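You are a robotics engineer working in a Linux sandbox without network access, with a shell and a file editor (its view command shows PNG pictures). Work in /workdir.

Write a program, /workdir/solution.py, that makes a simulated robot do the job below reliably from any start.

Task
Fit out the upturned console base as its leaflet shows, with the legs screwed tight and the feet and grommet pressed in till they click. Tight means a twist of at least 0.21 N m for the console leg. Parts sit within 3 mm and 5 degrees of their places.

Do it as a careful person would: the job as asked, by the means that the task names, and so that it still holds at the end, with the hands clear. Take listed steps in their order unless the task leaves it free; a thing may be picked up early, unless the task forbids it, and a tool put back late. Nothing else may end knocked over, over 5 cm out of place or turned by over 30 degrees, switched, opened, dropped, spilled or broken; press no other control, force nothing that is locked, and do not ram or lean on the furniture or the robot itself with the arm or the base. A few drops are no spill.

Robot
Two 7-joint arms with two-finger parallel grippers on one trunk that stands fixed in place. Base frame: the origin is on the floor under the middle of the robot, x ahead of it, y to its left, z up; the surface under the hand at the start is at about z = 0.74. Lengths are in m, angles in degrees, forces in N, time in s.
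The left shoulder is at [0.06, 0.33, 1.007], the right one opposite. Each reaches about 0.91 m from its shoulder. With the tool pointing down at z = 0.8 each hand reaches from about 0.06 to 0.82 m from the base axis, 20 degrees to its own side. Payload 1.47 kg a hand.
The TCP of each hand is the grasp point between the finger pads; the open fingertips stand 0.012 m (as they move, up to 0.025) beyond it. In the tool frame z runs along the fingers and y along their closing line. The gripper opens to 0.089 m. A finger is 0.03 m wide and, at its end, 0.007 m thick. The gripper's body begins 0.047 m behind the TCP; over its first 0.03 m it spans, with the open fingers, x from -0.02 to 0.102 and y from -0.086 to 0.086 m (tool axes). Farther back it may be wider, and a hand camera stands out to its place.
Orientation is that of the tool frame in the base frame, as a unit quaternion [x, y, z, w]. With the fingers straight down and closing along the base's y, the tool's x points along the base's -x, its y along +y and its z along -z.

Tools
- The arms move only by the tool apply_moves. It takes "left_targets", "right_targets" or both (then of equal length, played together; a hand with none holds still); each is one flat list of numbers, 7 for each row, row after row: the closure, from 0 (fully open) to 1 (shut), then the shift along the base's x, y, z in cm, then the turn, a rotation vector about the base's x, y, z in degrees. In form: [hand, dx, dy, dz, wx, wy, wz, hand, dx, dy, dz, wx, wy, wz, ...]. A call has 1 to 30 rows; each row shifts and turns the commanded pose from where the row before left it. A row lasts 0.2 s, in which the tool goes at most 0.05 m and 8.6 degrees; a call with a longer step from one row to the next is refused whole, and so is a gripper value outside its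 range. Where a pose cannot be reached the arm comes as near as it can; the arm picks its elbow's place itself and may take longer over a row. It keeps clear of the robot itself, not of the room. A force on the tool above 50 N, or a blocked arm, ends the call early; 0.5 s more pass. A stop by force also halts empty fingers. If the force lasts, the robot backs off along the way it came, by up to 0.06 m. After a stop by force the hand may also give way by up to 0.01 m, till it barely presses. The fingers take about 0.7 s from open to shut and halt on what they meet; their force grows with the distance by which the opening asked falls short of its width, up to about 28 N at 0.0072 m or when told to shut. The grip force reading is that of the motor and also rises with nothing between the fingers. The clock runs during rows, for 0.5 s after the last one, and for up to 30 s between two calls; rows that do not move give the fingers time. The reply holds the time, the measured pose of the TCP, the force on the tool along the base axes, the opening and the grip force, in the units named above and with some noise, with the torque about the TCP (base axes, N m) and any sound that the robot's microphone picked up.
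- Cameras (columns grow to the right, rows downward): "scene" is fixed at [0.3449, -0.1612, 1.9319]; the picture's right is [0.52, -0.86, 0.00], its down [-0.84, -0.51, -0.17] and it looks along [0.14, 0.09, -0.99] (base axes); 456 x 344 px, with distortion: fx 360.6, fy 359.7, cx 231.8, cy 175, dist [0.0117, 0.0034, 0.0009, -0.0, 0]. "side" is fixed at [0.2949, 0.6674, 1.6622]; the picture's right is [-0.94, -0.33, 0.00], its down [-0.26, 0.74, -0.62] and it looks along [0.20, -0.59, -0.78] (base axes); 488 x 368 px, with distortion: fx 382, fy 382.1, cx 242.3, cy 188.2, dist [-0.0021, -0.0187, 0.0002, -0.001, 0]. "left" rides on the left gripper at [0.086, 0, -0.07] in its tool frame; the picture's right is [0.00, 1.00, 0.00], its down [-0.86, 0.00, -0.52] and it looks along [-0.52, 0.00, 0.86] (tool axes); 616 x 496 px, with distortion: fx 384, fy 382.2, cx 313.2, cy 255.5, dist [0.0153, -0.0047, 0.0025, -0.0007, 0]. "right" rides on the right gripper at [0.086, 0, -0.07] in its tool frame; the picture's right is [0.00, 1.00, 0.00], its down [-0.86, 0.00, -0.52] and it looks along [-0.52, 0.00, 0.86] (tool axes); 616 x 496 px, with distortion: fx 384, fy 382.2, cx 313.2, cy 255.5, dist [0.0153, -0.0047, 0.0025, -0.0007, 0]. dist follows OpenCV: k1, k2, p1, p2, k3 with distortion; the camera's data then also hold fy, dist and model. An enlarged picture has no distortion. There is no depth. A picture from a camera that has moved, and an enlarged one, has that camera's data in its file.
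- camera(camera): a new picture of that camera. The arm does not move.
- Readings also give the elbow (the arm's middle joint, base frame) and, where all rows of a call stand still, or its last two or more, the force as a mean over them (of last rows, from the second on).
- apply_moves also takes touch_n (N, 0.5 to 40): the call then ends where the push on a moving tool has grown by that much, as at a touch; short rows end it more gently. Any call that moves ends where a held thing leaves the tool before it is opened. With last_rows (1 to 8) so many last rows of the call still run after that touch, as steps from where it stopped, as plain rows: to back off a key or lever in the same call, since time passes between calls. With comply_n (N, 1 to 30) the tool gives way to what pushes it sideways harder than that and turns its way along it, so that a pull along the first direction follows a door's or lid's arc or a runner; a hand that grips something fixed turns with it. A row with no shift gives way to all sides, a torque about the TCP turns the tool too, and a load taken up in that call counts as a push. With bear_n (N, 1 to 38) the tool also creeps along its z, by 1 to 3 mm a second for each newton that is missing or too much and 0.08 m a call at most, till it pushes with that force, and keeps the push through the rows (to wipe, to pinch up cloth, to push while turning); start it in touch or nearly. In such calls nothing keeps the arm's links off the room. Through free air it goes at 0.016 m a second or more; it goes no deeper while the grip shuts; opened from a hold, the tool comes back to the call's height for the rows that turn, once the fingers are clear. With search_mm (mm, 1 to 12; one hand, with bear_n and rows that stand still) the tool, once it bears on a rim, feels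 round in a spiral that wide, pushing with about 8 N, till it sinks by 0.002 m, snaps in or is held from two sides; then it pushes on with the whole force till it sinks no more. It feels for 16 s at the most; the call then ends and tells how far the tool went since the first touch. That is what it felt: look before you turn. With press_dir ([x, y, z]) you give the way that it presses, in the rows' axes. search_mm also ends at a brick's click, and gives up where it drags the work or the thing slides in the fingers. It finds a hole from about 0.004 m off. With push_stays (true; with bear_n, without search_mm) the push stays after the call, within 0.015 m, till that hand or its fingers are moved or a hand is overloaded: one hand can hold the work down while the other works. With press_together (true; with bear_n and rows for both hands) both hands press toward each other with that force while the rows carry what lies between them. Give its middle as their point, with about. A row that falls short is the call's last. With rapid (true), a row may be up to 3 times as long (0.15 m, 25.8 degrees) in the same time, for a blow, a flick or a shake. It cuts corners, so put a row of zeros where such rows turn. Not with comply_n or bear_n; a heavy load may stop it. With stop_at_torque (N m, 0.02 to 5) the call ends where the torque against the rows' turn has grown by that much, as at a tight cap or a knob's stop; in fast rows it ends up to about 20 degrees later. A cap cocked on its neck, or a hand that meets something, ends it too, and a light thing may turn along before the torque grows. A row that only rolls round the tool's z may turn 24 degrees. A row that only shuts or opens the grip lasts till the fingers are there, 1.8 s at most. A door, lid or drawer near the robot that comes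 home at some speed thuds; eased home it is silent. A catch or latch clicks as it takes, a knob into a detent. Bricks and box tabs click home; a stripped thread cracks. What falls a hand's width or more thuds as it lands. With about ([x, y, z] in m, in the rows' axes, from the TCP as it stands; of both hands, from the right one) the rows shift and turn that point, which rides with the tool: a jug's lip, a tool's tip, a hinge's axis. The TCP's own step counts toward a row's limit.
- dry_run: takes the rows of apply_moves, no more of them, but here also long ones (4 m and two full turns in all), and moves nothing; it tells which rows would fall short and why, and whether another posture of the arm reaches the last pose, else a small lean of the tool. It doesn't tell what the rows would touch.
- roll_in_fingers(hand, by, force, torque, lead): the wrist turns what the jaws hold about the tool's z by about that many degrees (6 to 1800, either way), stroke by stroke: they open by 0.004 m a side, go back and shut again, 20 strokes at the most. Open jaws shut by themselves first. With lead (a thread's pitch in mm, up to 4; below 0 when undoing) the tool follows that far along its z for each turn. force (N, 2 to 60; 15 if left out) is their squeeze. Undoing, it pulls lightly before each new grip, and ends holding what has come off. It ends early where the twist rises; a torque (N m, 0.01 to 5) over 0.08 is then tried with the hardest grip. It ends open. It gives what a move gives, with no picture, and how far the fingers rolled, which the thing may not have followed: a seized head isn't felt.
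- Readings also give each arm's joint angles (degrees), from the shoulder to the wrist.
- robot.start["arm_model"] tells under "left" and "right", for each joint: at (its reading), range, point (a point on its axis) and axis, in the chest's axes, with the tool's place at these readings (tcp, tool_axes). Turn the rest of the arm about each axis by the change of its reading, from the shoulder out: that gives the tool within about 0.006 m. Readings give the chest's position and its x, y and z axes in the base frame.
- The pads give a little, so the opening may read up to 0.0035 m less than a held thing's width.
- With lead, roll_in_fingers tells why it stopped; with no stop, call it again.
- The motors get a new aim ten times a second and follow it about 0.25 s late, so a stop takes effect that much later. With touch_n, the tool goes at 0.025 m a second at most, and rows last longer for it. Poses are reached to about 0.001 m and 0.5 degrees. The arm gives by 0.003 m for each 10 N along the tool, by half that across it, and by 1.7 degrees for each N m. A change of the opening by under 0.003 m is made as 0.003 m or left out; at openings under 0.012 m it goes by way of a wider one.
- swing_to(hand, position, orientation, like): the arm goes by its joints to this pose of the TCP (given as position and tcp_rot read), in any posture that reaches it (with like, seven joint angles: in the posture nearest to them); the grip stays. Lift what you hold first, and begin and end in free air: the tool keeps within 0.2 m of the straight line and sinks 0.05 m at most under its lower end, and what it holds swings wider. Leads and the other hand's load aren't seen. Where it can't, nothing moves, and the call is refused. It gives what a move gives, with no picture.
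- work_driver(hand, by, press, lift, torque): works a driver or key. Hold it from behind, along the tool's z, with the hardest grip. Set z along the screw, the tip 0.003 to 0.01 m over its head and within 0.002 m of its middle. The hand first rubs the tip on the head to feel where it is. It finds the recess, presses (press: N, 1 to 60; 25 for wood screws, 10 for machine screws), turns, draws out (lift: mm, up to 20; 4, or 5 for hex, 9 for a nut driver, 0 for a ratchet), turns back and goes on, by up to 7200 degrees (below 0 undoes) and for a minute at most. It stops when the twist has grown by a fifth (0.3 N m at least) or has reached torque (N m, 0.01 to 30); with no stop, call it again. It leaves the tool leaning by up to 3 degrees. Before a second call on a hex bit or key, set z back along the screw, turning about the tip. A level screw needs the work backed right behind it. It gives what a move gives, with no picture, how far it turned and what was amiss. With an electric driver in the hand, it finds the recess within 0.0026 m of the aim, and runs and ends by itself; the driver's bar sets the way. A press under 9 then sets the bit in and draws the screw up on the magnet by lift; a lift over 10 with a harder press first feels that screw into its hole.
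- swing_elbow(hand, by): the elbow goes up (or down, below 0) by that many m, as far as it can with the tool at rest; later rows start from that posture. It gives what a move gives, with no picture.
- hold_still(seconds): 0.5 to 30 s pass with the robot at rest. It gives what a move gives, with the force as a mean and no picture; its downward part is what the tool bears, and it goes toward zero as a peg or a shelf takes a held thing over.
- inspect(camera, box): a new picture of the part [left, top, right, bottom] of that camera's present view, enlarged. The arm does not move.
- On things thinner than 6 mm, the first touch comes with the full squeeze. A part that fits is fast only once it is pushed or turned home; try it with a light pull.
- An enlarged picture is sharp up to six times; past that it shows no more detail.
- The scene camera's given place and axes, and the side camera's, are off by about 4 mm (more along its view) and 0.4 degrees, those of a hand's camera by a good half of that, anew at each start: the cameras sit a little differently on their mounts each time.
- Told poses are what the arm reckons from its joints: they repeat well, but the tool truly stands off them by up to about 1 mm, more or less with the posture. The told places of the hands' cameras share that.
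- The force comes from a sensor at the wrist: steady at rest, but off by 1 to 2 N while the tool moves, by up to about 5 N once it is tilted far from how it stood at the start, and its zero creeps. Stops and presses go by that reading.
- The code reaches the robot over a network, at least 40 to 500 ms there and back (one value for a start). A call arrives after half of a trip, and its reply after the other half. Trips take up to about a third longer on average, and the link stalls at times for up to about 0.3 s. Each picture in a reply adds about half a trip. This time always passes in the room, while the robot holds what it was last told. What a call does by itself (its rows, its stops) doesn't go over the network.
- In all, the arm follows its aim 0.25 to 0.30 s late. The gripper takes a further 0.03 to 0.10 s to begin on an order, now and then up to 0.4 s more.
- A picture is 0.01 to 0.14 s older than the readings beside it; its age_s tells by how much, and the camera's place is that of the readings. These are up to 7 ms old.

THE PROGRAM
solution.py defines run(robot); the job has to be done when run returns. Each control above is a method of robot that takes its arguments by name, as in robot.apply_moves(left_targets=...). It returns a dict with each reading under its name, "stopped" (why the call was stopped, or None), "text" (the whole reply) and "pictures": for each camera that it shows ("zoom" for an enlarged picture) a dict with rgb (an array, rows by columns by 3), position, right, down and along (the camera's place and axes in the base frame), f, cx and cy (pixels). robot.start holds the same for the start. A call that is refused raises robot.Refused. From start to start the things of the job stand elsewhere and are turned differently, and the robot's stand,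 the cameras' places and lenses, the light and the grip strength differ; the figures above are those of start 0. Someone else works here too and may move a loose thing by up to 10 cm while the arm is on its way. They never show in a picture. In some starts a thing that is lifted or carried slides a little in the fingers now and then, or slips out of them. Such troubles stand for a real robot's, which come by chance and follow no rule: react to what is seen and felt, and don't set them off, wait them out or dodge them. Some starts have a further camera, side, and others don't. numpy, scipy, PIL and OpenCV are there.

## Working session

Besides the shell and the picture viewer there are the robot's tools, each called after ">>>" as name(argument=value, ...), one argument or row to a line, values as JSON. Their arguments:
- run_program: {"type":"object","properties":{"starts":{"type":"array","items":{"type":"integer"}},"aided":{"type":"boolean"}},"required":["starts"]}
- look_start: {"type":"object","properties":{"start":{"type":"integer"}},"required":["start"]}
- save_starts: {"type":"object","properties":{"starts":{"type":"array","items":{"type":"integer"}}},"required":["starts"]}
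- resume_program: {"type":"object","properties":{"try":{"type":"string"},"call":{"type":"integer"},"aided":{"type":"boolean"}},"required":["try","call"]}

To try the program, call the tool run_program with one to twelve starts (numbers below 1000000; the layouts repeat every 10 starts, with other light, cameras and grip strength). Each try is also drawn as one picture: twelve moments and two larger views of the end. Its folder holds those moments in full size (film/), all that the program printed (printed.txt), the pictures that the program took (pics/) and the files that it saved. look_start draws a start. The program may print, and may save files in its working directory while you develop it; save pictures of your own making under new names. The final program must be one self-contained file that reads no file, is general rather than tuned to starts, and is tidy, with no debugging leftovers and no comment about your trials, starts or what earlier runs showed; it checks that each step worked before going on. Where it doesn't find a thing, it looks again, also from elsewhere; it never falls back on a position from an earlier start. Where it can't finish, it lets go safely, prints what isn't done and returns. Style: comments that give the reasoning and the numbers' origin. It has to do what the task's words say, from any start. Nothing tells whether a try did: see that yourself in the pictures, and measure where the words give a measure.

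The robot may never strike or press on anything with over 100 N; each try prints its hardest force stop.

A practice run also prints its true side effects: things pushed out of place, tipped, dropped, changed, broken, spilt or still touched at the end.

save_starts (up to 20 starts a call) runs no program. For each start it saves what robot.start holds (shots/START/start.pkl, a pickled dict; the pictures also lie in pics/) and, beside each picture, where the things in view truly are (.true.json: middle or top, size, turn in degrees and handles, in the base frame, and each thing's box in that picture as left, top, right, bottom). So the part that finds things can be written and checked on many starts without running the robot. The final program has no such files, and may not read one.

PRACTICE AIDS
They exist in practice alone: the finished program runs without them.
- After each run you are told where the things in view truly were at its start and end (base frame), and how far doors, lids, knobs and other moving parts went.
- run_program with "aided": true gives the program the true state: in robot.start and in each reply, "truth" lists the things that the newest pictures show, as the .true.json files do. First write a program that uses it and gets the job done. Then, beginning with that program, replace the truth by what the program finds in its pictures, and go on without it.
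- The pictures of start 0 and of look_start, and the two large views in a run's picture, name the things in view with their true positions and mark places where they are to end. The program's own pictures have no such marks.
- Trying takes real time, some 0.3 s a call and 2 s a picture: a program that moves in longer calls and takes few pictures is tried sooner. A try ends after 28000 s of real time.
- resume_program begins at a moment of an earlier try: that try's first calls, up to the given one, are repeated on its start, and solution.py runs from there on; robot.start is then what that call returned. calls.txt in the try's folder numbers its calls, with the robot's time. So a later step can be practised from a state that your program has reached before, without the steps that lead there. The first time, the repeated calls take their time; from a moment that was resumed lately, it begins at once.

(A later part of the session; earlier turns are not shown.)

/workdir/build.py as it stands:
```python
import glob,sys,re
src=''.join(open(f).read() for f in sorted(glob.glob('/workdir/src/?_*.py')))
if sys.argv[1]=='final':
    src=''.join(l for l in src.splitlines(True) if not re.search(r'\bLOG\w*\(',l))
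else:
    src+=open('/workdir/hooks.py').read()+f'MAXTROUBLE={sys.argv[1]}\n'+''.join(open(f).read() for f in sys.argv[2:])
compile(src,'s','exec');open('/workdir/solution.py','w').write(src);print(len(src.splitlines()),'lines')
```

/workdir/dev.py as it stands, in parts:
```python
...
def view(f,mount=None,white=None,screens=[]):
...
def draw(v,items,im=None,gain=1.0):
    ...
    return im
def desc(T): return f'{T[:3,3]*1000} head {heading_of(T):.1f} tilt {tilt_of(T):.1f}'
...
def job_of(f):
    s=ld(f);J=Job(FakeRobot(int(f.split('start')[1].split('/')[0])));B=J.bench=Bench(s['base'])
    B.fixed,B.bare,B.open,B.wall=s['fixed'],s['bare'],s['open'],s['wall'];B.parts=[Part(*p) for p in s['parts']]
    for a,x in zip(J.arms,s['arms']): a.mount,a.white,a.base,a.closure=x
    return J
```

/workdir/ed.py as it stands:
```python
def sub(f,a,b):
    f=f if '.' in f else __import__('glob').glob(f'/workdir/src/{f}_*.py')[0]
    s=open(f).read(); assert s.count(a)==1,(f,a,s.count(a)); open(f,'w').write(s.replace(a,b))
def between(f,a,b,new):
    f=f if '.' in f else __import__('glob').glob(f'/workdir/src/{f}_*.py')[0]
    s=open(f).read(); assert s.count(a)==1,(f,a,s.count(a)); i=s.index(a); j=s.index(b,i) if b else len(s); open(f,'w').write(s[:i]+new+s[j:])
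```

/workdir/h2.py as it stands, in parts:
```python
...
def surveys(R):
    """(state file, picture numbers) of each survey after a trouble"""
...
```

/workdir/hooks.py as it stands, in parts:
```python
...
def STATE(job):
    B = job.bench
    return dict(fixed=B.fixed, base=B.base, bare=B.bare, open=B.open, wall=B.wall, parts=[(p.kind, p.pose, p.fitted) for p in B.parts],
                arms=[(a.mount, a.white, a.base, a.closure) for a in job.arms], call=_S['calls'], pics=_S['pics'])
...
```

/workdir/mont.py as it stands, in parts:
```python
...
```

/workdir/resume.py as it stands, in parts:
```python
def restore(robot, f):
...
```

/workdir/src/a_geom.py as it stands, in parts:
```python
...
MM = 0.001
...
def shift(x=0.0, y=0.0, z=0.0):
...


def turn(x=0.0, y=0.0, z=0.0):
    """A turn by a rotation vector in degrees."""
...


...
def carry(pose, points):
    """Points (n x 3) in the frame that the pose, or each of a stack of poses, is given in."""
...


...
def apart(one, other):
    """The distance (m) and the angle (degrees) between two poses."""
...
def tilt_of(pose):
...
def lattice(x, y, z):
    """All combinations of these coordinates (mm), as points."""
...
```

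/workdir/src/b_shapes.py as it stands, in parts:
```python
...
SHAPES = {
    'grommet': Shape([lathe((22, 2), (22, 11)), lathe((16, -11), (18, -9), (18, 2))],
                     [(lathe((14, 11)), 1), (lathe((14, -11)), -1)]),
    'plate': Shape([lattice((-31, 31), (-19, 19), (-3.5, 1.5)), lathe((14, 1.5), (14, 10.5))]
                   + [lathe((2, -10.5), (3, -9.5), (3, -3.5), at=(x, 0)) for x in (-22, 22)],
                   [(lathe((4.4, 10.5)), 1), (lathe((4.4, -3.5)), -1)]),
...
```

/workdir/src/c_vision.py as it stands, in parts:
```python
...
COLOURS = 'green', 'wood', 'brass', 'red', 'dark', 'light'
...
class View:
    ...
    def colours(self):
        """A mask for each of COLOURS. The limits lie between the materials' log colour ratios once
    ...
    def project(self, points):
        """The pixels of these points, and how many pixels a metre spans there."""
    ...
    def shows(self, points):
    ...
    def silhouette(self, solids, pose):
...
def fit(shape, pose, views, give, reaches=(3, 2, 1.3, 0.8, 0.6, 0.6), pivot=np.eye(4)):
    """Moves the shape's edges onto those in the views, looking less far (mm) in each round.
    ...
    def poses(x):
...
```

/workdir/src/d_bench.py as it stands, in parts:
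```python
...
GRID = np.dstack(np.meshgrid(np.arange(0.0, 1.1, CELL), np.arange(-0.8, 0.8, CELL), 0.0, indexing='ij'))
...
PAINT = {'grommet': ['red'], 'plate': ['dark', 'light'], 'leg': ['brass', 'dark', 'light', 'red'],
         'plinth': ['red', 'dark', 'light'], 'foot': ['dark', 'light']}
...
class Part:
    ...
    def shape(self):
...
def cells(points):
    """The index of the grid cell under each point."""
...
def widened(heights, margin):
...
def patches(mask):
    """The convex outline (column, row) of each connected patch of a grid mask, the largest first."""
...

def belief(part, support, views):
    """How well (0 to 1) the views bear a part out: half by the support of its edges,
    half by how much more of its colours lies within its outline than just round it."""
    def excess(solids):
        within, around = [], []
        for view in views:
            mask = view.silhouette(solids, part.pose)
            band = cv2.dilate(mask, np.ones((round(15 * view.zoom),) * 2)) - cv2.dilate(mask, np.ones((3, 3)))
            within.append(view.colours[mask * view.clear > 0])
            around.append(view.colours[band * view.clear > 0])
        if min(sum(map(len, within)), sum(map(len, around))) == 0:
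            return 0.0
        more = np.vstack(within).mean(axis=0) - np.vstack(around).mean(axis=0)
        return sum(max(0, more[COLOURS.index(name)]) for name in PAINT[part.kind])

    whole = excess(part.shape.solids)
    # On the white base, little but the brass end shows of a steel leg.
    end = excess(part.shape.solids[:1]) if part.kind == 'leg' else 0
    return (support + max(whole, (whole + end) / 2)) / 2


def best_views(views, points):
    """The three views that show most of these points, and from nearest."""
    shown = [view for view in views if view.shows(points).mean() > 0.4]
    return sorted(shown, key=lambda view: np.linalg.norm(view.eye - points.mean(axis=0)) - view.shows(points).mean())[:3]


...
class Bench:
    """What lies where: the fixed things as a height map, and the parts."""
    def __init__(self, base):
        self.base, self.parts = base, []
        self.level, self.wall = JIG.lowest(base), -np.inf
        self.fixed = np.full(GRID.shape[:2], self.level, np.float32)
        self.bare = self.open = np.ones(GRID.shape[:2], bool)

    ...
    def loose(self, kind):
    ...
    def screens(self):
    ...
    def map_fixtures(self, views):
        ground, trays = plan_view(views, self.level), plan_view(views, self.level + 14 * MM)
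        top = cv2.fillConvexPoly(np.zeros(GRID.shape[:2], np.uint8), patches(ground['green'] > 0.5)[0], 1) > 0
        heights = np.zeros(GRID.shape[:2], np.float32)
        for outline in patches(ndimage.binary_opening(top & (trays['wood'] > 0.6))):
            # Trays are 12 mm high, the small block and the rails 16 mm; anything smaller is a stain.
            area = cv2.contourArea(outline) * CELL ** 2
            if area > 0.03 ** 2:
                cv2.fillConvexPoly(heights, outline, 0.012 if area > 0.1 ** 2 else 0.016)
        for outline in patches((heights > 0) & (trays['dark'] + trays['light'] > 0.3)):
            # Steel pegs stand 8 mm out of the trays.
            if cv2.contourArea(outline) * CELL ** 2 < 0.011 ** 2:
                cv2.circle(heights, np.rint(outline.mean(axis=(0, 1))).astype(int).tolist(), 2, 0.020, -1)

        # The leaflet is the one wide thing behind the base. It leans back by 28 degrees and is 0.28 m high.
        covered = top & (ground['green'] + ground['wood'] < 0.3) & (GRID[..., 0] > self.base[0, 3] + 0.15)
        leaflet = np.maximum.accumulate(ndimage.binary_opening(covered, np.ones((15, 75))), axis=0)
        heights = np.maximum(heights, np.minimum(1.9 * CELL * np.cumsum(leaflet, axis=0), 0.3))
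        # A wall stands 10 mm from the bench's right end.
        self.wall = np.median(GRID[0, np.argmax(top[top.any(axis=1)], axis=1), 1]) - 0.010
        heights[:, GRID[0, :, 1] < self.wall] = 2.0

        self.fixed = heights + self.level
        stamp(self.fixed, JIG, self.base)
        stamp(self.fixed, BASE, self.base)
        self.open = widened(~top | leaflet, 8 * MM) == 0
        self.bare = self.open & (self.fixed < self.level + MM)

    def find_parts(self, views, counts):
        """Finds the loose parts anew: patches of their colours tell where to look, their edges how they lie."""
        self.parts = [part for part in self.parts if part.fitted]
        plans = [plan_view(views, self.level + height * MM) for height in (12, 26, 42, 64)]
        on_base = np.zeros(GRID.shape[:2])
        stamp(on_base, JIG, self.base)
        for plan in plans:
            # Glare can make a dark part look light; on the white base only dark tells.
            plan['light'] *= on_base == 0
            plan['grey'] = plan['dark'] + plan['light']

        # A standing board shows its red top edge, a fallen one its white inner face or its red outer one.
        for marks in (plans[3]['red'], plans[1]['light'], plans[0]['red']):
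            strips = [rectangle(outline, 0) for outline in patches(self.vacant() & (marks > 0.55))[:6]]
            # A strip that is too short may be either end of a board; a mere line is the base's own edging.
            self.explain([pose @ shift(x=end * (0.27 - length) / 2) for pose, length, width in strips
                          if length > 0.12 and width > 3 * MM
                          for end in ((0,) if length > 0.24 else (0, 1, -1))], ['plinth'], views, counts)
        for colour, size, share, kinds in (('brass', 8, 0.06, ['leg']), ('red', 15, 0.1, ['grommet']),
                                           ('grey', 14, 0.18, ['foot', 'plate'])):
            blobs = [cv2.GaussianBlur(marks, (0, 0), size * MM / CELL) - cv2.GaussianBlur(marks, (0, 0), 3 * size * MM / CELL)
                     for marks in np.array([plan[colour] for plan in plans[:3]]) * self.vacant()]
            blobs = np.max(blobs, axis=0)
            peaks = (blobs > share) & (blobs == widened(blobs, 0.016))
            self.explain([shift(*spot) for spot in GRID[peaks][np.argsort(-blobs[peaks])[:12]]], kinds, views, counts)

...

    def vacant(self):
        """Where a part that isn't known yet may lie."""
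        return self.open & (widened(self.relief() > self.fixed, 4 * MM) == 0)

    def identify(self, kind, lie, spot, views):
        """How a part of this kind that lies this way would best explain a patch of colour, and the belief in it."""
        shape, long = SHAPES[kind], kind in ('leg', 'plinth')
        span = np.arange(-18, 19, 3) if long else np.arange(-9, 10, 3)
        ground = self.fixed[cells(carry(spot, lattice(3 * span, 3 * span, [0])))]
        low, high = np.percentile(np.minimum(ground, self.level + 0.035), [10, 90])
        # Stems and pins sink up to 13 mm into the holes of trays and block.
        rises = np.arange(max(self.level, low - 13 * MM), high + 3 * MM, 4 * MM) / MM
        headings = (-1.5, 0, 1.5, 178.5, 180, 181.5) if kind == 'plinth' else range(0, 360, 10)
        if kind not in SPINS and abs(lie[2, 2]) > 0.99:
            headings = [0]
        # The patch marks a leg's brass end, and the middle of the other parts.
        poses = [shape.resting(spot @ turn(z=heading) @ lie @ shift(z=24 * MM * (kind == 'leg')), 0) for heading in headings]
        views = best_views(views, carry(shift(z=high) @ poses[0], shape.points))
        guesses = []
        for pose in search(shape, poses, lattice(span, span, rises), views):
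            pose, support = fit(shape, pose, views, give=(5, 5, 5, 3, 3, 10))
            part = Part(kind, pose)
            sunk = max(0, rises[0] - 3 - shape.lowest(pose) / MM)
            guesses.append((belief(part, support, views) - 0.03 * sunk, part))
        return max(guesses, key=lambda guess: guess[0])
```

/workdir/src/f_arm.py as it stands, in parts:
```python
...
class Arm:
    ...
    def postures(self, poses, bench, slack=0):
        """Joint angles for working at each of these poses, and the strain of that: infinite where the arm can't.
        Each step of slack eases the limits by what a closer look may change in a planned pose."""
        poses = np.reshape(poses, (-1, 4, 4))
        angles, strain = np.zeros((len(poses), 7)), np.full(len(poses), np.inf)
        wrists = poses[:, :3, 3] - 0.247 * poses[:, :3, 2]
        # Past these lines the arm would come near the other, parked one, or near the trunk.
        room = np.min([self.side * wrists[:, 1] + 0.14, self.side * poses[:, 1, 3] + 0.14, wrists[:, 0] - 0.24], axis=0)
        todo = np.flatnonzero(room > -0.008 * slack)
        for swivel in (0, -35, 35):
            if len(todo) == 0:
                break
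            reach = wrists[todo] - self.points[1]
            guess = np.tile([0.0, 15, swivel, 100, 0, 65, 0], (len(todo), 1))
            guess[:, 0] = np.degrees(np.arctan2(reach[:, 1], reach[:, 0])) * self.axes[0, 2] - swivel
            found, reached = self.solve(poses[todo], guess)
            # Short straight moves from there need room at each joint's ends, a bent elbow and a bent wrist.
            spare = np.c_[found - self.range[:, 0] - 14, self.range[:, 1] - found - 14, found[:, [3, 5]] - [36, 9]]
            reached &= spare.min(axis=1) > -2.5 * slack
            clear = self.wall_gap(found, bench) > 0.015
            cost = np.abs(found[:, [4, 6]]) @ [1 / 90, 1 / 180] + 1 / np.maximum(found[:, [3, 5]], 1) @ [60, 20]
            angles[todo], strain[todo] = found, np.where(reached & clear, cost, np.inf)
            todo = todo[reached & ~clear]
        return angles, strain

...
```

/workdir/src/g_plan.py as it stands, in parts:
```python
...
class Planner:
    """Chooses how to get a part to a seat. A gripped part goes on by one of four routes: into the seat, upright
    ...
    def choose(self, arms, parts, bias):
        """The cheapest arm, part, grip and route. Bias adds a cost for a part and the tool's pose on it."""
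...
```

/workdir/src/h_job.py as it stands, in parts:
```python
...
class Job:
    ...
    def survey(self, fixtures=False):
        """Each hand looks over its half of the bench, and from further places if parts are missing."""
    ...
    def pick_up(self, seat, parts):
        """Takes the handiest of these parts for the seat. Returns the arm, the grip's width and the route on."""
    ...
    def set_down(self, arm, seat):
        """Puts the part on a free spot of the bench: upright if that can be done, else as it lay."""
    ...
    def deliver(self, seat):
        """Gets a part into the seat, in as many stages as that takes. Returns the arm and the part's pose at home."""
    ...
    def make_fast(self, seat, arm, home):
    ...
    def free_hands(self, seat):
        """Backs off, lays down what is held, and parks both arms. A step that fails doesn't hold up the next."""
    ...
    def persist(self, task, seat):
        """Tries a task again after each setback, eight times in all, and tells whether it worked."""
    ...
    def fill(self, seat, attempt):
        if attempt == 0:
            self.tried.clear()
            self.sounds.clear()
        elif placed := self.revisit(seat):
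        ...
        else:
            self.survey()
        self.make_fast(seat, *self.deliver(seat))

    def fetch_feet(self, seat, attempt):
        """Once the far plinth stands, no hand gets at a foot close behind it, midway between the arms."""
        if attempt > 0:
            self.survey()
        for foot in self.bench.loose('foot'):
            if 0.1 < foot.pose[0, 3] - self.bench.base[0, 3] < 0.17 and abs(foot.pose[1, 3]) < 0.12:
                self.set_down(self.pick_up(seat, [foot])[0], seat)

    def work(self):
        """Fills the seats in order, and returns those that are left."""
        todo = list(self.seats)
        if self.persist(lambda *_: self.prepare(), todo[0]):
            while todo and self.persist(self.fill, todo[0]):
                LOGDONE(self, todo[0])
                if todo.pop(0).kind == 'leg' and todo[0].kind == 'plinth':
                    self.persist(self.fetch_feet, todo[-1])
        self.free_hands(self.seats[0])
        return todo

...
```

View /workdir/runs/029_start77/film.png

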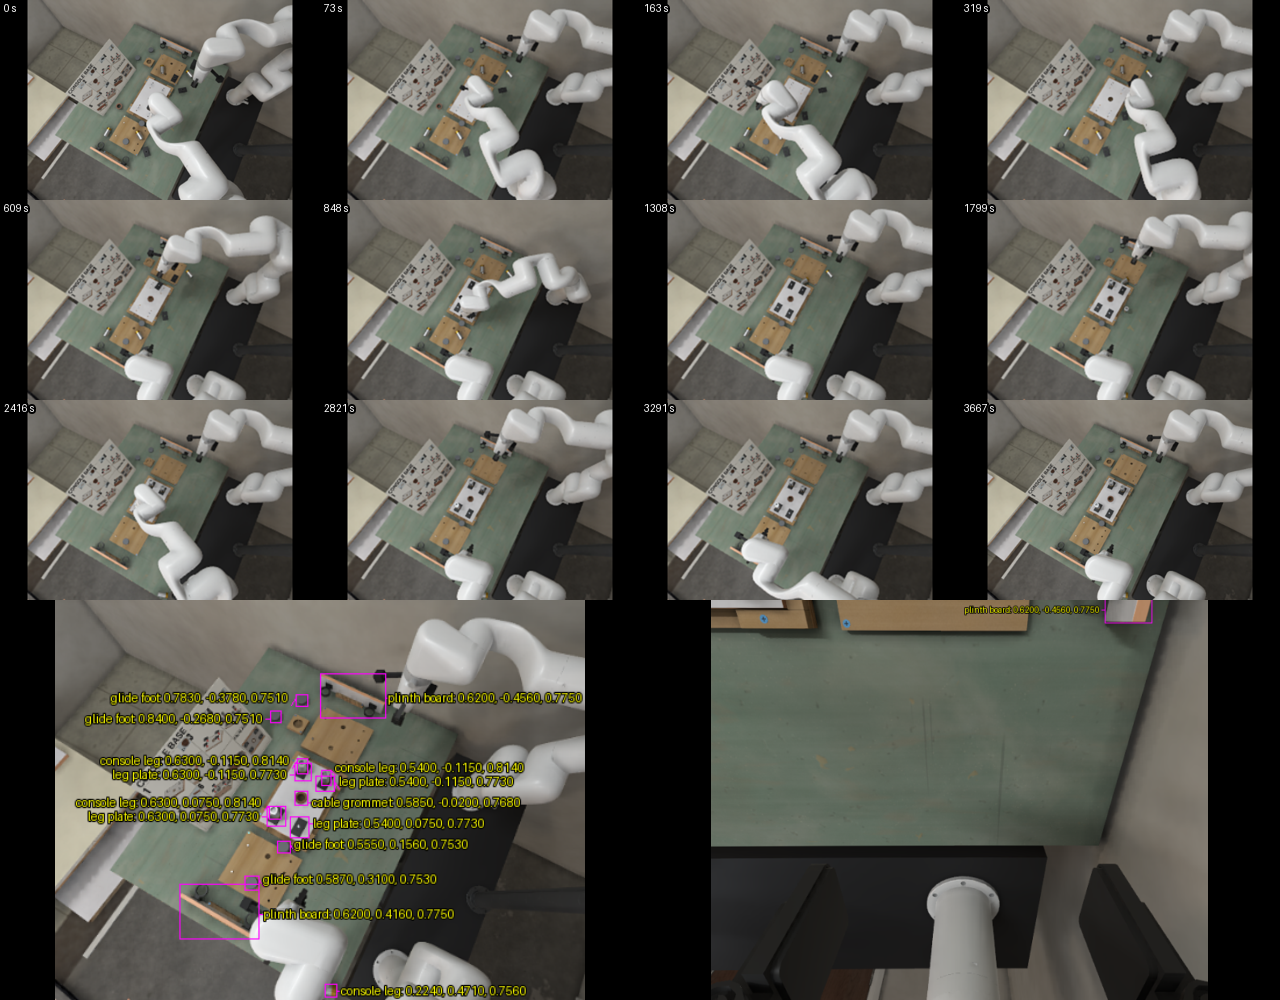

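```bash
cd /workdir && for s in 75 77; do grep -E "DROP leg|slipped|found leg|DONE.*leg" runs/029_start$s/log.txt | cut -c1-60 | head -22 | awk '{printf "%s | ", $4" "$5" "$7" "$8}'; echo; done; cat > k1.py <<'E'
from h3 import *
CS=[(71,(0.172,0.087,0.749)),(72,(0.064,-0.157,0.753)),(75,(0.111,-0.445,0.756)),(77,(0.224,0.471,0.756)),(74,(0.567,-0.143,0.792)),(76,(0.518,0.199,0.756))]
def last(s):
    R=f'runs/029_start{s}';f,pics=surveys(R)[-1];J=job_of(f)
    return J,[view(f'{R}/p{k:03d}.pkl',screens=J.bench.screens()) for k in pics[-24:]],f
if __name__=='__main__':
    ims=[]
    for s,c in CS:
        J,views,f=last(s);c=np.array(c)
        vs=sorted([v for v in views if np.all(np.abs(v.project(c[None])[0][0]-[308,248])<[300,240])],key=lambda v:np.linalg.norm(v.eye-c)-0.2*v.shows(c[None])[0])
        print(s,f,len(vs),sum(v.shows(c[None])[0] for v in vs),'open from x',GRID[J.bench.open.any(axis=1),0,0].min())
        for v in (vs+views)[:2]:
            px=v.project(c[None])[0][0].astype(int).clip(0,[615,495])
            ims.append(cv2.resize(cv2.copyMakeBorder(draw(v,[]),110,110,110,110,0)[px[1]:px[1]+220,px[0]:px[0]+220],None,fx=1.3,fy=1.3))
    cv2.imwrite('v/a.png',np.vstack([np.hstack(ims[k:k+4]) for k in (0,4,8)]))
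E
python k1.py
```

```text
found leg [ 567.3 | found leg [781.8 144.2 | found leg [ 833.5 | found leg [763.4 254.3 | found leg [ 567.3 | found leg [782.3 144.6 | found leg [ 833.7 | found leg [763.7 254.4 | found leg [ 567.2 | found leg [782. 144.2 | found leg [ 833.6 | found leg [764.1 254.1 | DROP leg 139.3 843.2] | found leg [ 567.9 | found leg [781.9 144.2 | found leg [ 833.9 | found leg [621.4 138.3 | DONE far leg  | DROP leg 481.1 -153.2 | found leg [ 567.2 | found leg [781.8 144.2 | found leg [ 566.1 | 
found leg [ 426. | found leg [526.5 234.2 | found leg [730.5 317.3 | found leg [ 622.6 | found leg [ 426.2 | found leg [526.5 233.9 | found leg [731.2 317.4 | found leg [ 622.6 | found leg [ 425.8 | found leg [526.7 233.9 | found leg [730. 317.3 | found leg [ 622.3 | DROP leg 585.9 -254.9 | found leg [ 425.7 | found leg [526.8 234. | found leg [730.3 317.5 | found leg [ 563.2 | TROUBLE the slipped out | found leg [ 426.4 | found leg [730.4 317.3 | found leg [ 563.3 | found leg [730.1 317.1 | 
71 runs/029_start71/state2053.gz 12 10 open from x 0.188
72 runs/029_start72/state2370.gz 8 6 open from x 0.188
75 runs/029_start75/state1886.gz 6 4 open from x 0.19
77 runs/029_start77/state1946.gz 6 4 open from x 0.188
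74 runs/029_start74/state2728.gz 12 5 open from x 0.188
76 runs/029_start76/state993.gz 8 7 open from x 0.188
```

View /workdir/v/a.png

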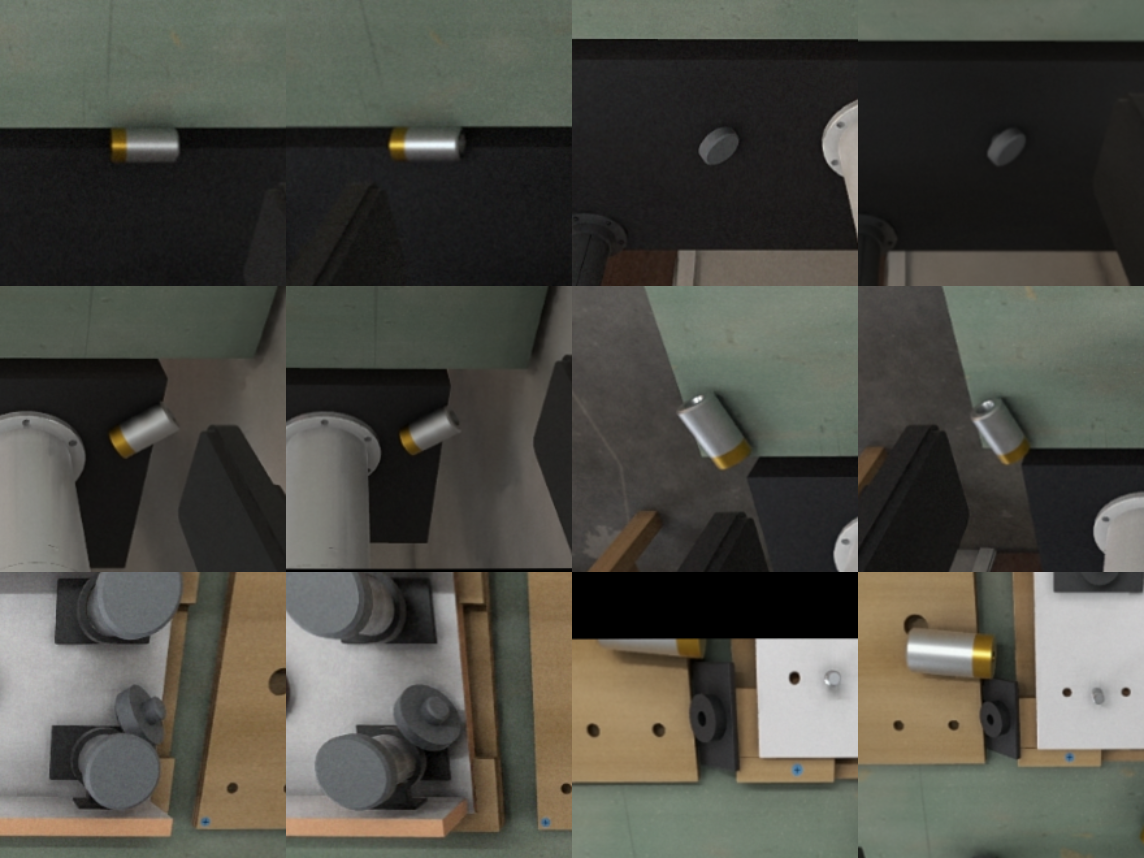

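```bash
cd /workdir && cat src/g_plan.py; cat why.py
```

```text
# ---------------------------------------------------------------- planning

@dataclass(eq=False)
class Seat:
    kind: str
    place: np.ndarray  # the part's pose in the base's frame once it is home
    entry: float  # how far above that it begins to go in
    rest: float  # how far above that it stops until it is pressed or screwed

    def __str__(self):
        x, y = self.place[:2, 3]
        return ' '.join(['far'] * int(x > 0) + ['near'] * int(x < 0) + ['left'] * int(y > 0) + ['right'] * int(y < 0) + [self.kind])


def leaflet_seats():
    """The seats in the leaflet's order. The heights follow from the shapes: a plate's boss ends 14 mm above
    the base and a leg 60 mm above that; a leg has 5 mm of thread, and a click takes about 1.5 mm."""
    def over_studs(kind, height, entry, rest):
        return [Seat(kind, shift(x * MM, y * MM, height * MM) @ turn(z=90), entry * MM, rest * MM)
                for x, y in sorted(STUDS, key=lambda stud: stud[1])]

    boards = [Seat('plinth', shift(side * 82.5 * MM, 0, 31 * MM) @ turn(z=side * 90), 51 * MM, 0) for side in (1, -1)]
    return ([Seat('grommet', shift(z=-2 * MM), 13 * MM, 1.5 * MM)] + over_studs('plate', 3.5, 24, 0)
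            + over_studs('leg', 44, 10, 5) + boards + over_studs('foot', 75, 10, 1.5))


class Planner:
    """Chooses how to get a part to a seat. A gripped part goes on by one of four routes: into the seat, upright
    onto the bench to be gripped anew, into the other hand, or, out of a tight corner, just aside."""

    def __init__(self, bench, arms, seat):
        self.bench, self.arms, self.seat, self.reliefs = bench, arms, seat, {}
        self.home = (bench.base @ seat.place)[:3, 3]
        # A grip never comes out just as planned, and that must not close the route that it was chosen for.
        self.slack = int(any(arm.part for arm in arms))
        self.strains = {arm: self.strain_over(arm, [self.home])[0] for arm in arms}

    def strain_over(self, arm, spots):
        """The arm's strain when it works on each of these spots from above."""
        return arm.postures([downward(*spot[:2], self.bench.level + 0.07, 0) for spot in spots], self.bench)[1]

    def crowding(self, tool, width, opening, without=None):
        """A cost for how near the hand comes to other things on its way in to this pose; infinite if it meets one."""
        if without not in self.reliefs:
            self.reliefs[without] = [widened(self.bench.relief(without), margin * MM) for margin in (2, 6, 10, 20)]
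        way = [shift(z=2 * MM * self.slack) @ tool @ shift(z=-back) for back in (0, 0.015, 0.03, 0.05, 0.09)]
        for heights, cost in zip(self.reliefs[without], (np.inf, 3, 1, 0.3)):
            if headroom(heights, way[0], hand_points(width))[0] < MM or headroom(heights, way, hand_points(opening)).min() < MM:
                return cost
        return 0

    def easiest(self, poses, hands, costs=0.0, without=None):
        """Of these poses of a part, the one that is easiest for the hands (arm, hold, width) on it, or None."""
        poses = np.reshape(poses, (-1, 4, 4))
        costs = costs + sum(arm.postures(poses @ hold @ shift(z=-back), self.bench, self.slack)[1] / 2
                            for arm, hold, _ in hands for back in (0, 0.06))
        least, best = np.inf, None
        for index in np.argsort(costs):
            if costs[index] >= least:
                break
            cost = costs[index] + sum(self.crowding(poses[index] @ hold, width, width + PLAY, without) for _, hold, width in hands)
            if cost < least:
                least, best = cost, poses[index]
        return best

    def into_seat(self, arm, part, hold, width):
        """The part's pose at home, turned as suits the arm."""
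        home = arm.base @ self.seat.place
        # The bench's map and this arm's own reckoning differ a little in height.
        slack = shift(z=2 * MM)
        pose = self.easiest([slack @ home @ turn(z=spin) for spin in SPINS.get(self.seat.kind, ROUND)], [(arm, hold, width)], without=part)
        return None if pose is None else inverse(slack) @ pose

    def onto_bench(self, arm, part, hold, width, lie=np.eye(4)):
        """A pose on a free spot of the bench, near the seat and in reach of an arm that serves the seat."""
        free = self.bench.bare & (self.bench.relief(part) < self.bench.level + MM)
        room = (ndimage.distance_transform_edt(free) * CELL)[::10, ::10]
        spots, room = GRID[::10, ::10][room > 0.035], room[room > 0.035]
        strains = {one: self.strain_over(one, spots) for one in self.arms}
        costs = np.min([self.strains[one] + strains[one] for one in self.arms], axis=0) / 2 + strains[arm] / 4
        costs += 4 * np.linalg.norm(spots[:, :2] - self.home[:2], axis=1) - 40 * np.minimum(room, 0.07)

        ground, poses, fares = widened(~free, 0.012) * 2, [], []
        for index in np.argsort(costs)[:40]:
            turned = np.array([part.shape.resting(shift(*spots[index]) @ turn(z=spin) @ lie, self.bench.level) for spin in ROUND])
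            fitting = turned[headroom(ground, turned, part.shape.surface) > 0]
            poses, fares = poses + list(fitting), fares + [costs[index]] * len(fitting)
        return self.easiest(poses, [(arm, hold, width)], np.array(fares), part)

    def aside(self, arm, part, hold, width):
        """The same, with the part lying as it lay."""
        return self.onto_bench(arm, part, hold, width, shift(*-part.pose[:3, 3]) @ part.pose)

    def into_other_hand(self, arm, part, hold, width):
        """A pose between the arms at which the hands face each other evenly, and the other hand's grip."""
        other, = (one for one in self.arms if one is not arm)
        grips = second_grips(part.kind, hold, width)
        for grip in grips[::1 + len(grips) // 8]:
            facing = Rotation.align_vectors([[0, -arm.side, 0]], [hold[:3, 2] - grip.tool[:3, 2]])[0].as_rotvec(degrees=True)
            poses = [shift(0.42, 0, self.bench.level + height) @ turn(y=roll) @ turn(*facing)
                     for height in (0.14, 0.2) for roll in ROUND]
            pose = self.easiest(poses, [(arm, hold, width), (other, grip.tool, grip.width)], without=part)
            if pose is not None:
                return pose, other, grip
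        return None

    def options(self, arm, part, grips):
        """The grips that this arm reaches on the part, each with its routes and a first estimate of the cost."""
        tools = part.pose @ np.array([grip.tool for grip in grips])
        lean, slope = 180 - tilt_of(tools), np.degrees(np.arcsin(np.clip(np.abs(tools[:, 2, 1]), 0, 1)))
        usable = np.flatnonzero((lean < 65) & (slope < 40))
        strains = sum(arm.postures(tools[usable] @ shift(z=-back), self.bench)[1] / 2 for back in (0, 0.09))
        # If the other arm doesn't serve the seat, it has to stand the part on the bench first.
        detour = 4 * sum(strain == np.inf for other, strain in self.strains.items() if other is not arm)
        for index, strain in zip(usable, strains):
            grip = grips[index]
            cost = (strain + (lean[index] / 60) ** 2 + (slope[index] / 25) ** 2
                    - 0.12 * grip.bite - 0.03 * (grip.opening - grip.width))
            if grip.fitting:
                yield cost, grip, Planner.into_seat
            if abs(grip.pitch) <= 60:
                yield cost + 6 + (grip.pitch / 60) ** 2, grip, Planner.onto_bench
            if abs(grip.pitch) >= 75:
                yield cost + 11 + detour - abs(grip.pitch) / 90, grip, Planner.into_other_hand
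            yield cost + 20, grip, Planner.aside

    def choose(self, arms, parts, bias):
        """The cheapest arm, part, grip and route. Bias adds a cost for a part and the tool's pose on it."""
        grips = {part: GRIPS[part.kind] + list(rough_grips(part)) for part in parts}
        options = [(cost + bias(part, part.pose @ grip.tool), arm, part, grip, route) for arm in arms for part in parts
                   for cost, grip, route in self.options(arm, part, grips[part]) if cost < np.inf]
        least, best, works = np.inf, None, {}
        for cost, arm, part, grip, route in sorted(options, key=lambda option: option[0]):
            if cost >= least:
                break
            # Grips that differ only by a turn about a round part's axis go on alike.
            alike = grip.tool[slice(3) if part.kind in SPINS else 2].round(4).flat
            case = arm, route, grip.width, grip.bite, *((part, grip) if route is Planner.aside else alike)
            if works.get(case, True):
                cost += self.crowding(part.pose @ grip.tool, grip.width, grip.opening, part)
                if cost < least and case not in works:
                    works[case] = route(self, arm, part, grip.tool, grip.width) is not None
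                if cost < least and works[case]:
                    least, best = cost, (arm, part, grip, route)
        if best is None:
            raise Trouble(f'no {self.seat.kind} is ' + ('in reach' if parts else 'to be seen'))
        LOG('choose', self.seat, best[0].name, DESC(best[1].pose), best[3].__name__, f'cost {least:.1f}', GRIP(best[2], best[1]), len(works))
        return best


from dev import *
def why(J,part,seat):
    P=Planner(J.bench,J.arms,seat)
    for arm in J.arms:
        C=Counter();works={}
        for cost,g,route in P.options(arm,part,GRIPS[part.kind]+list(rough_grips(part))):
            k=(g.width,route.__name__)
            if cost==np.inf: C[k+('reach',)]+=1;continue
            if P.crowding(part.pose@g.tool,g.width,g.opening,part)==np.inf: C[k+('crowd',)]+=1;continue
            case = route, g.width, tuple(g.tool[slice(3) if part.kind in SPINS else 2].round(4).flat)
            if case not in works: works[case]=route(P,arm,part,g.tool,g.width) is not None
            C[k+('OK' if works[case] else 'route',g.pitch)]+=1
        print(arm.name,dict(C))
if __name__=='__main__':
    J=job_of(sys.argv[1]);kind=sys.argv[2]
    for part in J.bench.loose(kind):
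        print(desc(part.pose),part.pose[:3,2]);why(J,part,[s for s in J.seats if s.kind==kind][-1])
```

```bash
cd /workdir && cat > k2.py <<'E'
from k1 import *
J=job_of('runs/029_start76/state993.gz');B=J.bench;seat=J.seats[4];p,=B.loose('plate');print(desc(p.pose))
near=min((q for q in B.parts if q is not p and not q.fitted),key=lambda q:apart(q.pose,p.pose)[0]);print(near.kind,apart(near.pose,p.pose))
try: print(Planner(B,J.arms,J.seats[8]).choose(J.arms,[near],lambda *a:0)[3])
except Trouble as e: print(e)
B.parts.remove(near)
try: print(Planner(B,J.arms,seat).choose(J.arms,[p],lambda *a:0)[3])
except Trouble as e: print(e)
J,views,f=last(74)
o=Bench.identify
def idf(self,kind,lie,spot,vs):
    r=o(self,kind,lie,spot,vs)
    if r[0]>0.3: print(kind,round(tilt_of(lie)),spot[:2,3]*1000,round(r[0],2),desc(r[1].pose))
    return r
Bench.identify=idf
o2=Bench.explain
def ex(self,spots,kinds,*a): print(kinds,[(s[:2,3]*1000).round().tolist() for s in spots]);o2(self,spots,kinds,*a)
Bench.explain=ex
J.bench.find_parts(views,J.counts)
E
python k2.py | cut -c1-220
```

```text
[517.   199.85 754.89] head 179.9 tilt 43.5
leg [ 0.06 46.78]
choose near left leg left [568.46 230.72 767.63] head 175.0 tilt 90.0 onto_bench cost 7.4 w32/52 bite7 pitch60 lean30 slope0 h85 1
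<function Planner.onto_bench at 0x7f2021a08a40>
choose near left plate left [517.   199.85 754.89] head 179.9 tilt 43.5 onto_bench cost 11.4 w62/82 bite-8 pitch30 lean13 slope0 h90 1
<function Planner.onto_bench at 0x7f2021a08a40>
['plinth'] []
['plinth'] []
['plinth'] []
['leg'] []
['grommet'] [[622.0, 116.0]]
['foot', 'plate'] [[584.0, -136.0], [208.0, 472.0], [210.0, -514.0], [204.0, 386.0], [204.0, -300.0], [204.0, -74.0], [204.0, 44.0], [206.0, -436.0], [204.0, -192.0], [204.0, 278.0], [204.0, 144.0], [352.0, -528.0]]
foot 35 [ 584. -136.] 0.4 [ 572.74 -141.61  774.25] head -108.7 tilt 33.7
foot 180 [ 584. -136.] 0.3 [ 575.04 -145.14  783.25] head 0.4 tilt 178.5
foot 18 [ 584. -136.] 0.33 [ 575.19 -141.26  776.05] head 59.7 tilt 18.3
foot 36 [ 584. -136.] 0.39 [ 572.9  -141.81  774.61] head -108.2 tilt 34.8
foot 54 [ 584. -136.] 0.39 [ 573.15 -140.76  772.96] head -89.6 tilt 52.5
foot 108 [ 584. -136.] 0.37 [ 574.89 -142.3   776.83] head -109.7 tilt 111.7
foot 126 [ 584. -136.] 0.38 [ 574.4  -142.5   778.74] head -116.0 tilt 128.6
foot 144 [ 584. -136.] 0.34 [ 574.8  -139.52  781.36] head -50.9 tilt 144.1
foot 180 [ 584. -136.] 0.3 [ 575.04 -145.14  783.25] head 0.4 tilt 178.5
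  dropped foot 0.4 [ 572.74 -141.61  774.25] head -108.7 tilt 33.7
```

```bash
cd /workdir && python - <<'E'
from ed import *
sub('d','''        shape, long = SHAPES[kind], kind in ('leg', 'plinth')
        span = np.arange(-18, 19, 3) if long else np.arange(-9, 10, 3)
        ground = self.fixed[cells(carry(spot, lattice(3 * span, 3 * span, [0])))]
''','''        shape, span = SHAPES[kind], np.arange(-18, 19, 3)
        ground = self.fixed[cells(carry(spot, lattice(2.5 * span, 2.5 * span, [0])))]
''')
sub('d','self.bare = self.open = np.ones','self.bare = self.open = self.around = np.ones')
sub('d','''        self.open = widened(~top | leaflet, 8 * MM) == 0
''','''        self.open = widened(~top | leaflet, 8 * MM) == 0
        # A leg may roll to the very edge, or into the gap between the bench and the robot's stand.
        self.around = widened(top, 0.05) > widened(leaflet, 8 * MM)
''')
sub('d','''patches(self.vacant() & (marks > 0.55))''','''patches(self.vacant(self.open) & (marks > 0.55))''')
sub('d','''        for colour, size, share, kinds in (('brass', 8, 0.06, ['leg']), ('red', 15, 0.1, ['grommet']),
                                           ('grey', 14, 0.18, ['foot', 'plate'])):''','''        for colour, size, share, area, kinds in (('brass', 8, 0.06, self.around, ['leg']),
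                                                 ('red', 15, 0.1, self.open, ['grommet']),
                                                 ('grey', 14, 0.18, self.open, ['foot', 'plate'])):''')
sub('d','* self.vacant()]','* self.vacant(area)]')
sub('d','''    def vacant(self):
        """Where a part that isn't known yet may lie."""
        return self.open & (''','''    def vacant(self, area):
        """Where in this area a part that isn't known yet may lie."""
        return area & (''')
sub('dev.py',"B.parts=[Part(*p) for p in s['parts']]","B.parts=[Part(*p) for p in s['parts']];B.around=s.get('around',(widened(B.open,0.058)>0)&((GRID[...,0]<0.7)|B.open))")
sub('hooks.py','open=B.open,','open=B.open, around=B.around,')
E
cat resume.py; cat > k3.py <<'E'
from k1 import *
for s,c in CS:
    if str(s) not in sys.argv: continue
    J,views,f=last(s);t0=time.time();J.bench.find_parts(views,J.counts);print('==',s,c,len(J.bench.parts),round(time.time()-t0))
E
(OMP_NUM_THREADS=1 python k3.py 74 > v/o1.txt 2>&1 & OMP_NUM_THREADS=1 python k3.py 71 77 > v/o2.txt 2>&1; wait; cat v/o1.txt; grep -v "found [fp]" v/o2.txt)
```

```text
def restore(robot, f):
    import gzip
    s = _pickle.load(gzip.open(f, 'rb')); start = _pickle.load(open(f"/workdir/shots/{int(f.split('start')[1].split('/')[0]) % 10}/start.pkl", 'rb'))
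    robot.start = dict(start, **{k: v for k, v in robot.hold_still(seconds=0.5).items() if k != 'pictures'})
    J = Job(robot); B = J.bench = Bench(s['base'])
    B.fixed, B.bare, B.open, B.wall = s['fixed'], s['bare'], s['open'], s['wall']; B.parts = [Part(*p) for p in s['parts']]
    for a, x in zip(J.arms, s['arms']): a.mount, a.white, a.base, a.closure = x
    _S['calls'], _S['pics'] = s['call'] + 1, s['pics']
    return J
found foot 0.5 [ 567.84 -144.06  791.17] head -144.3 tilt 123.6
== 74 (0.567, -0.143, 0.792) 15 39
== 71 (0.172, 0.087, 0.749) 14 8
  dropped leg 0.41 [223.44 473.34 755.23] head 109.1 tilt 90.5
== 77 (0.224, 0.471, 0.756) 14 10
```

```bash
cd /workdir && cat > k4.py <<'E'
from k1 import *
o=Bench.identify
def idf(self,kind,lie,spot,vs):
    r=o(self,kind,lie,spot,vs)
    if r[0]>0.3 and kind=='leg': print(kind,round(tilt_of(lie)),spot[:2,3]*1000,round(r[0],2),desc(r[1].pose))
    return r
Bench.identify=idf
o2=Bench.explain
def ex(self,spots,kinds,*a):
    if kinds==['leg']: print(kinds,[(s[:2,3]*1000).round().tolist() for s in spots]);o2(self,spots,kinds,*a)
Bench.explain=ex
sh=SHAPES['leg'];ims=[]
for (s,c),h in ((CS[0],0),(CS[3],109)):
    J,views,f=last(s);J.bench.find_parts(views,J.counts)
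    P=shift(*c)@turn(z=h)@turn(x=90);vs=best_views(views,carry(P,sh.points));P,s=fit(sh,P,vs,[5]*6);print(desc(P),s,belief(Part('leg',P),s,vs))
    for v in vs:
        px=v.project(np.array([c]))[0][0].astype(int)
        col=(v.colours@np.array([[0,160,0],[40,90,140],[0,255,255],[0,0,255],[60,60,60],[220,220,220]])).astype(np.uint8)
        ims.append(np.vstack([cv2.resize(cv2.copyMakeBorder(im,50,50,50,50,0)[px[1]:px[1]+100,px[0]:px[0]+100],None,fx=1.7,fy=1.7) for im in (draw(v,[(sh,P)]),col)]))
cv2.imwrite('v/a.png',np.hstack(ims))
E
python k4.py
```

```text
['leg'] [[178.0, 114.0]]
leg 54 [178. 114.] 0.33 [187.52  93.5  767.9 ] head 31.7 tilt 54.4
leg 72 [178. 114.] 0.34 [184.35  85.72 764.22] head 14.6 tilt 74.9
leg 108 [178. 114.] 0.33 [182.14  84.98 761.26] head -9.1 tilt 103.0
[171.24  87.4  747.61] head -0.4 tilt 90.3 0.4215594019137708 0.4223838342052145
['leg'] [[204.0, 456.0]]
leg 90 [204. 456.] 0.41 [223.44 473.34 755.23] head 109.1 tilt 90.5
leg 72 [204. 456.] 0.36 [224.03 473.23 755.7 ] head 103.6 tilt 83.3
leg 90 [204. 456.] 0.41 [223.44 473.34 755.23] head 109.1 tilt 90.5
  dropped leg 0.41 [223.44 473.34 755.23] head 109.1 tilt 90.5
[223.4  473.36 755.18] head 109.2 tilt 90.4 0.5566816541755808 0.414349953989417
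```

View /workdir/v/a.png

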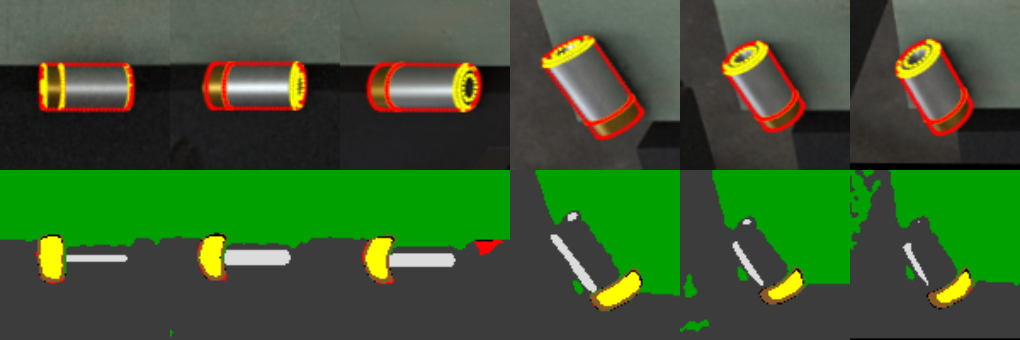

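```bash
cd /workdir && python - <<'E'
from ed import *
between('d','def belief','def best_views','''def belief(part, support, views):
    """How well (0 to 1) the views bear a part out: half by the support of its edges,
    half by how much more of its colours lies within its outline than just round it."""
    totals, counts = np.zeros((3, len(COLOURS))), np.full((3, 1), 1e-6)
    for view in views:
        mask = view.silhouette(part.shape.solids, part.pose)
        band = cv2.dilate(mask, np.ones((round(15 * view.zoom),) * 2)) - cv2.dilate(mask, np.ones((3, 3)))
        for index, region in enumerate((mask, band, mask - view.silhouette(part.shape.solids[1:], part.pose))):
            colours = view.colours[region * view.clear > 0]
            totals[index] += colours.sum(axis=0)
            counts[index] += len(colours)
    within, around, end = (dict(zip(COLOURS, shares)) for shares in totals / counts)
    excess = sum(max(0, within[name] - around[name]) for name in PAINT[part.kind])
    # On white or black, little but the brass end shows of a steel leg.
    return (support + max(excess, (excess + end['brass']) / 2)) / 2


''')
sub('d','''        # Stems and pins sink up to 13 mm into the holes of trays and block.
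        rises = np.arange(max(self.level, low - 13 * MM), high''','''        # Stems and pins sink up to 13 mm into the holes of trays and block, a leg 8 mm into the gap at the bench's edge.
        floor = self.level - (0 if self.open[cells(spot[:3, 3])] else 8 * MM)
        rises = np.arange(max(floor, low - 13 * MM), high''')
sub('f','''        # Past these lines the arm would come near the other, parked one, or near the trunk.
        room = np.min([self.side * wrists[:, 1] + 0.14, self.side * poses[:, 1, 3] + 0.14, wrists[:, 0] - 0.24], axis=0)
''','''        # Past these limits the hand would come near the other, parked arm, the mast between the arms, or its own pedestal.
        room = np.min([(self.side * ends[:, 1] + 0.14, ends[:, 0] - 0.14, np.linalg.norm((ends - self.points[0])[:, :2], axis=1) - 0.2)
                       for ends in (wrists, poses[:, :3, 3])], axis=(0, 1))
''')
sub('f','''            angles[todo], strain[todo] = found''','''            # With the wrist this near, the arm is folded tight: a last resort.
            cost += 30 * (wrists[todo, 0] < 0.24 - 0.008 * slack)
            angles[todo], strain[todo] = found''')
sub('h','''            self.survey()
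        self.make_fast(seat, *self.deliver(seat))
''','''            self.survey()
            self.unblock(seat)
        self.make_fast(seat, *self.deliver(seat))

    def unblock(self, seat):
        """If no hand gets at any part for this seat, moves the loose part that lies closest to one."""
        parts = self.bench.loose(seat.kind)
        with suppress(Trouble):
            Planner(self.bench, self.arms, seat).choose(self.arms, parts, lambda *_: 0)
            return
        gaps = {other: min((cdist(carry(part.pose, part.shape.surface), carry(other.pose, other.shape.surface)).min()
                            for part in parts), default=np.inf) for other in self.bench.parts if not other.fitted and other not in parts}
        # An open finger needs 40 mm.
        if min(gaps.values(), default=np.inf) < 0.04:
            self.put_by(min(gaps, key=gaps.get))

    def put_by(self, part):
        """Moves a part that is needed later to a free spot."""
        seat = next(seat for seat in reversed(self.seats) if seat.kind == part.kind)
        self.set_down(self.pick_up(seat, [part])[0], seat)
''')
sub('h','self.set_down(self.pick_up(seat, [foot])[0], seat)','self.put_by(foot)')
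sub('resume.py',"B.parts = [Part(*p) for p in s['parts']]","B.parts = [Part(*p) for p in s['parts']]; B.around=s.get('around',(widened(B.open,0.058)>0)&((GRID[...,0]<0.7)|B.open))")
E
cat > k3.py <<'E'
from k1 import *
for (s,c),n in zip(CS,(8,14,8,8,14,4)):
    if str(s) not in sys.argv: continue
    J,views,f=last(s);t0=time.time();J.bench.find_parts(views,J.counts);print('==',s,c,len(J.bench.parts),round(time.time()-t0),J.arms[0].points[0])
    try: Planner(J.bench,J.arms,J.seats[n]).choose(J.arms,J.bench.loose(J.seats[n].kind),lambda *a:0)
    except Trouble as e: print(e)
E
(OMP_NUM_THREADS=1 python k3.py 74 > v/o1.txt 2>&1 & OMP_NUM_THREADS=1 python k3.py 71 77 > v/o2.txt 2>&1; wait; cat v/o1.txt; grep -v "found [fp]" v/o2.txt); cat x.py; for s in 71 74 76 77; do grep -m1 "TROUBLE no" runs/029_start$s/log.txt | cut -c1-60; done
```

```text
found foot 0.5 [ 567.84 -144.06  791.17] head -144.3 tilt 123.6
== 74 (0.567, -0.143, 0.792) 15 39 [0.06 0.33 1.01]
choose near left foot right [ 567.84 -144.06  791.17] head -144.3 tilt 123.6 into_other_hand cost 12.4 w16/26 bite3 pitch180 lean56 slope12 h-80 2
found leg 0.49 [171.12  87.41 754.79] head -0.5 tilt 90.0
== 71 (0.172, 0.087, 0.749) 15 11 [0.06 0.33 1.01]
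choose near left leg left [171.12  87.41 754.79] head -0.5 tilt 90.0 into_other_hand cost 10.8 w32/52 bite3 pitch90 lean15 slope15 h-90 1
found leg 0.51 [223.23 473.43 755.05] head 109.2 tilt 90.0
== 77 (0.224, 0.471, 0.756) 15 9 [0.06 0.33 1.01]
choose near left leg left [223.23 473.43 755.05] head 109.2 tilt 90.0 onto_bench cost 6.7 w32/52 bite7 pitch60 lean30 slope0 h19 1
def run(robot):
    J = restore(robot, '/workdir/runs/026_start66/state290.gz')
    seat = J.seats[sum(p.fitted for p in J.bench.parts)]
    J.free_hands(seat); J.survey()
    print(J.persist(J.fill, seat))
    J.free_hands(seat)
1982s c1343 p220 TROUBLE no leg is to be seen < persist _fil
3418s c2028 p340 TROUBLE no foot is to be seen < persist _fi
601s c460 p75 TROUBLE no plate is in reach < persist _fill2 
2177s c1105 p181 TROUBLE no leg is to be seen < persist _fil
```

```bash
cd /workdir && python - <<'E'
from ed import *
between('f','        # Past these limits the hand','        todo = np.flatnonzero(room','''        # Past these limits the hand would come near the other, parked arm, the trunk, or its own pedestal.
        room = np.min([self.side * wrists[:, 1] + 0.14, self.side * poses[:, 1, 3] + 0.14, wrists[:, 0] - 0.24,
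                       np.linalg.norm(poses[:, :2, 3] - self.points[0, :2], axis=1) - 0.12], axis=0)
''')
sub('f','''            # With the wrist this near, the arm is folded tight: a last resort.
            cost += 30 * (wrists[todo, 0] < 0.24 - 0.008 * slack)
''','')
E
cat > x.py <<'E'
def run(robot):
    f = {1982: '71/state1343', 3418: '74/state2028', 601: '76/state460', 2177: '77/state1105'}
    f = f[min(f, key=lambda t: abs(t - robot.start['t']))]
    J = restore(robot, f'/workdir/runs/029_start{f}.gz')
    seat = J.seats[sum(p.fitted for p in J.bench.parts)]
    J.free_hands(seat)
    print(J.persist(J.fill, seat))
    J.free_hands(seat)
E
python build.py 4 resume.py x.py; for s in 71:1343 74:2028 76:460 77:1105; do grep -E "^ *${s#*:}\b" runs/029_start${s%:*}/calls.txt | cut -c1-80; done
```

```text
1626 lines
1343 1981.9 s camera
2028 3418.2 s camera
460 601.4 s inspect
1105 2178.0 s inspect
```

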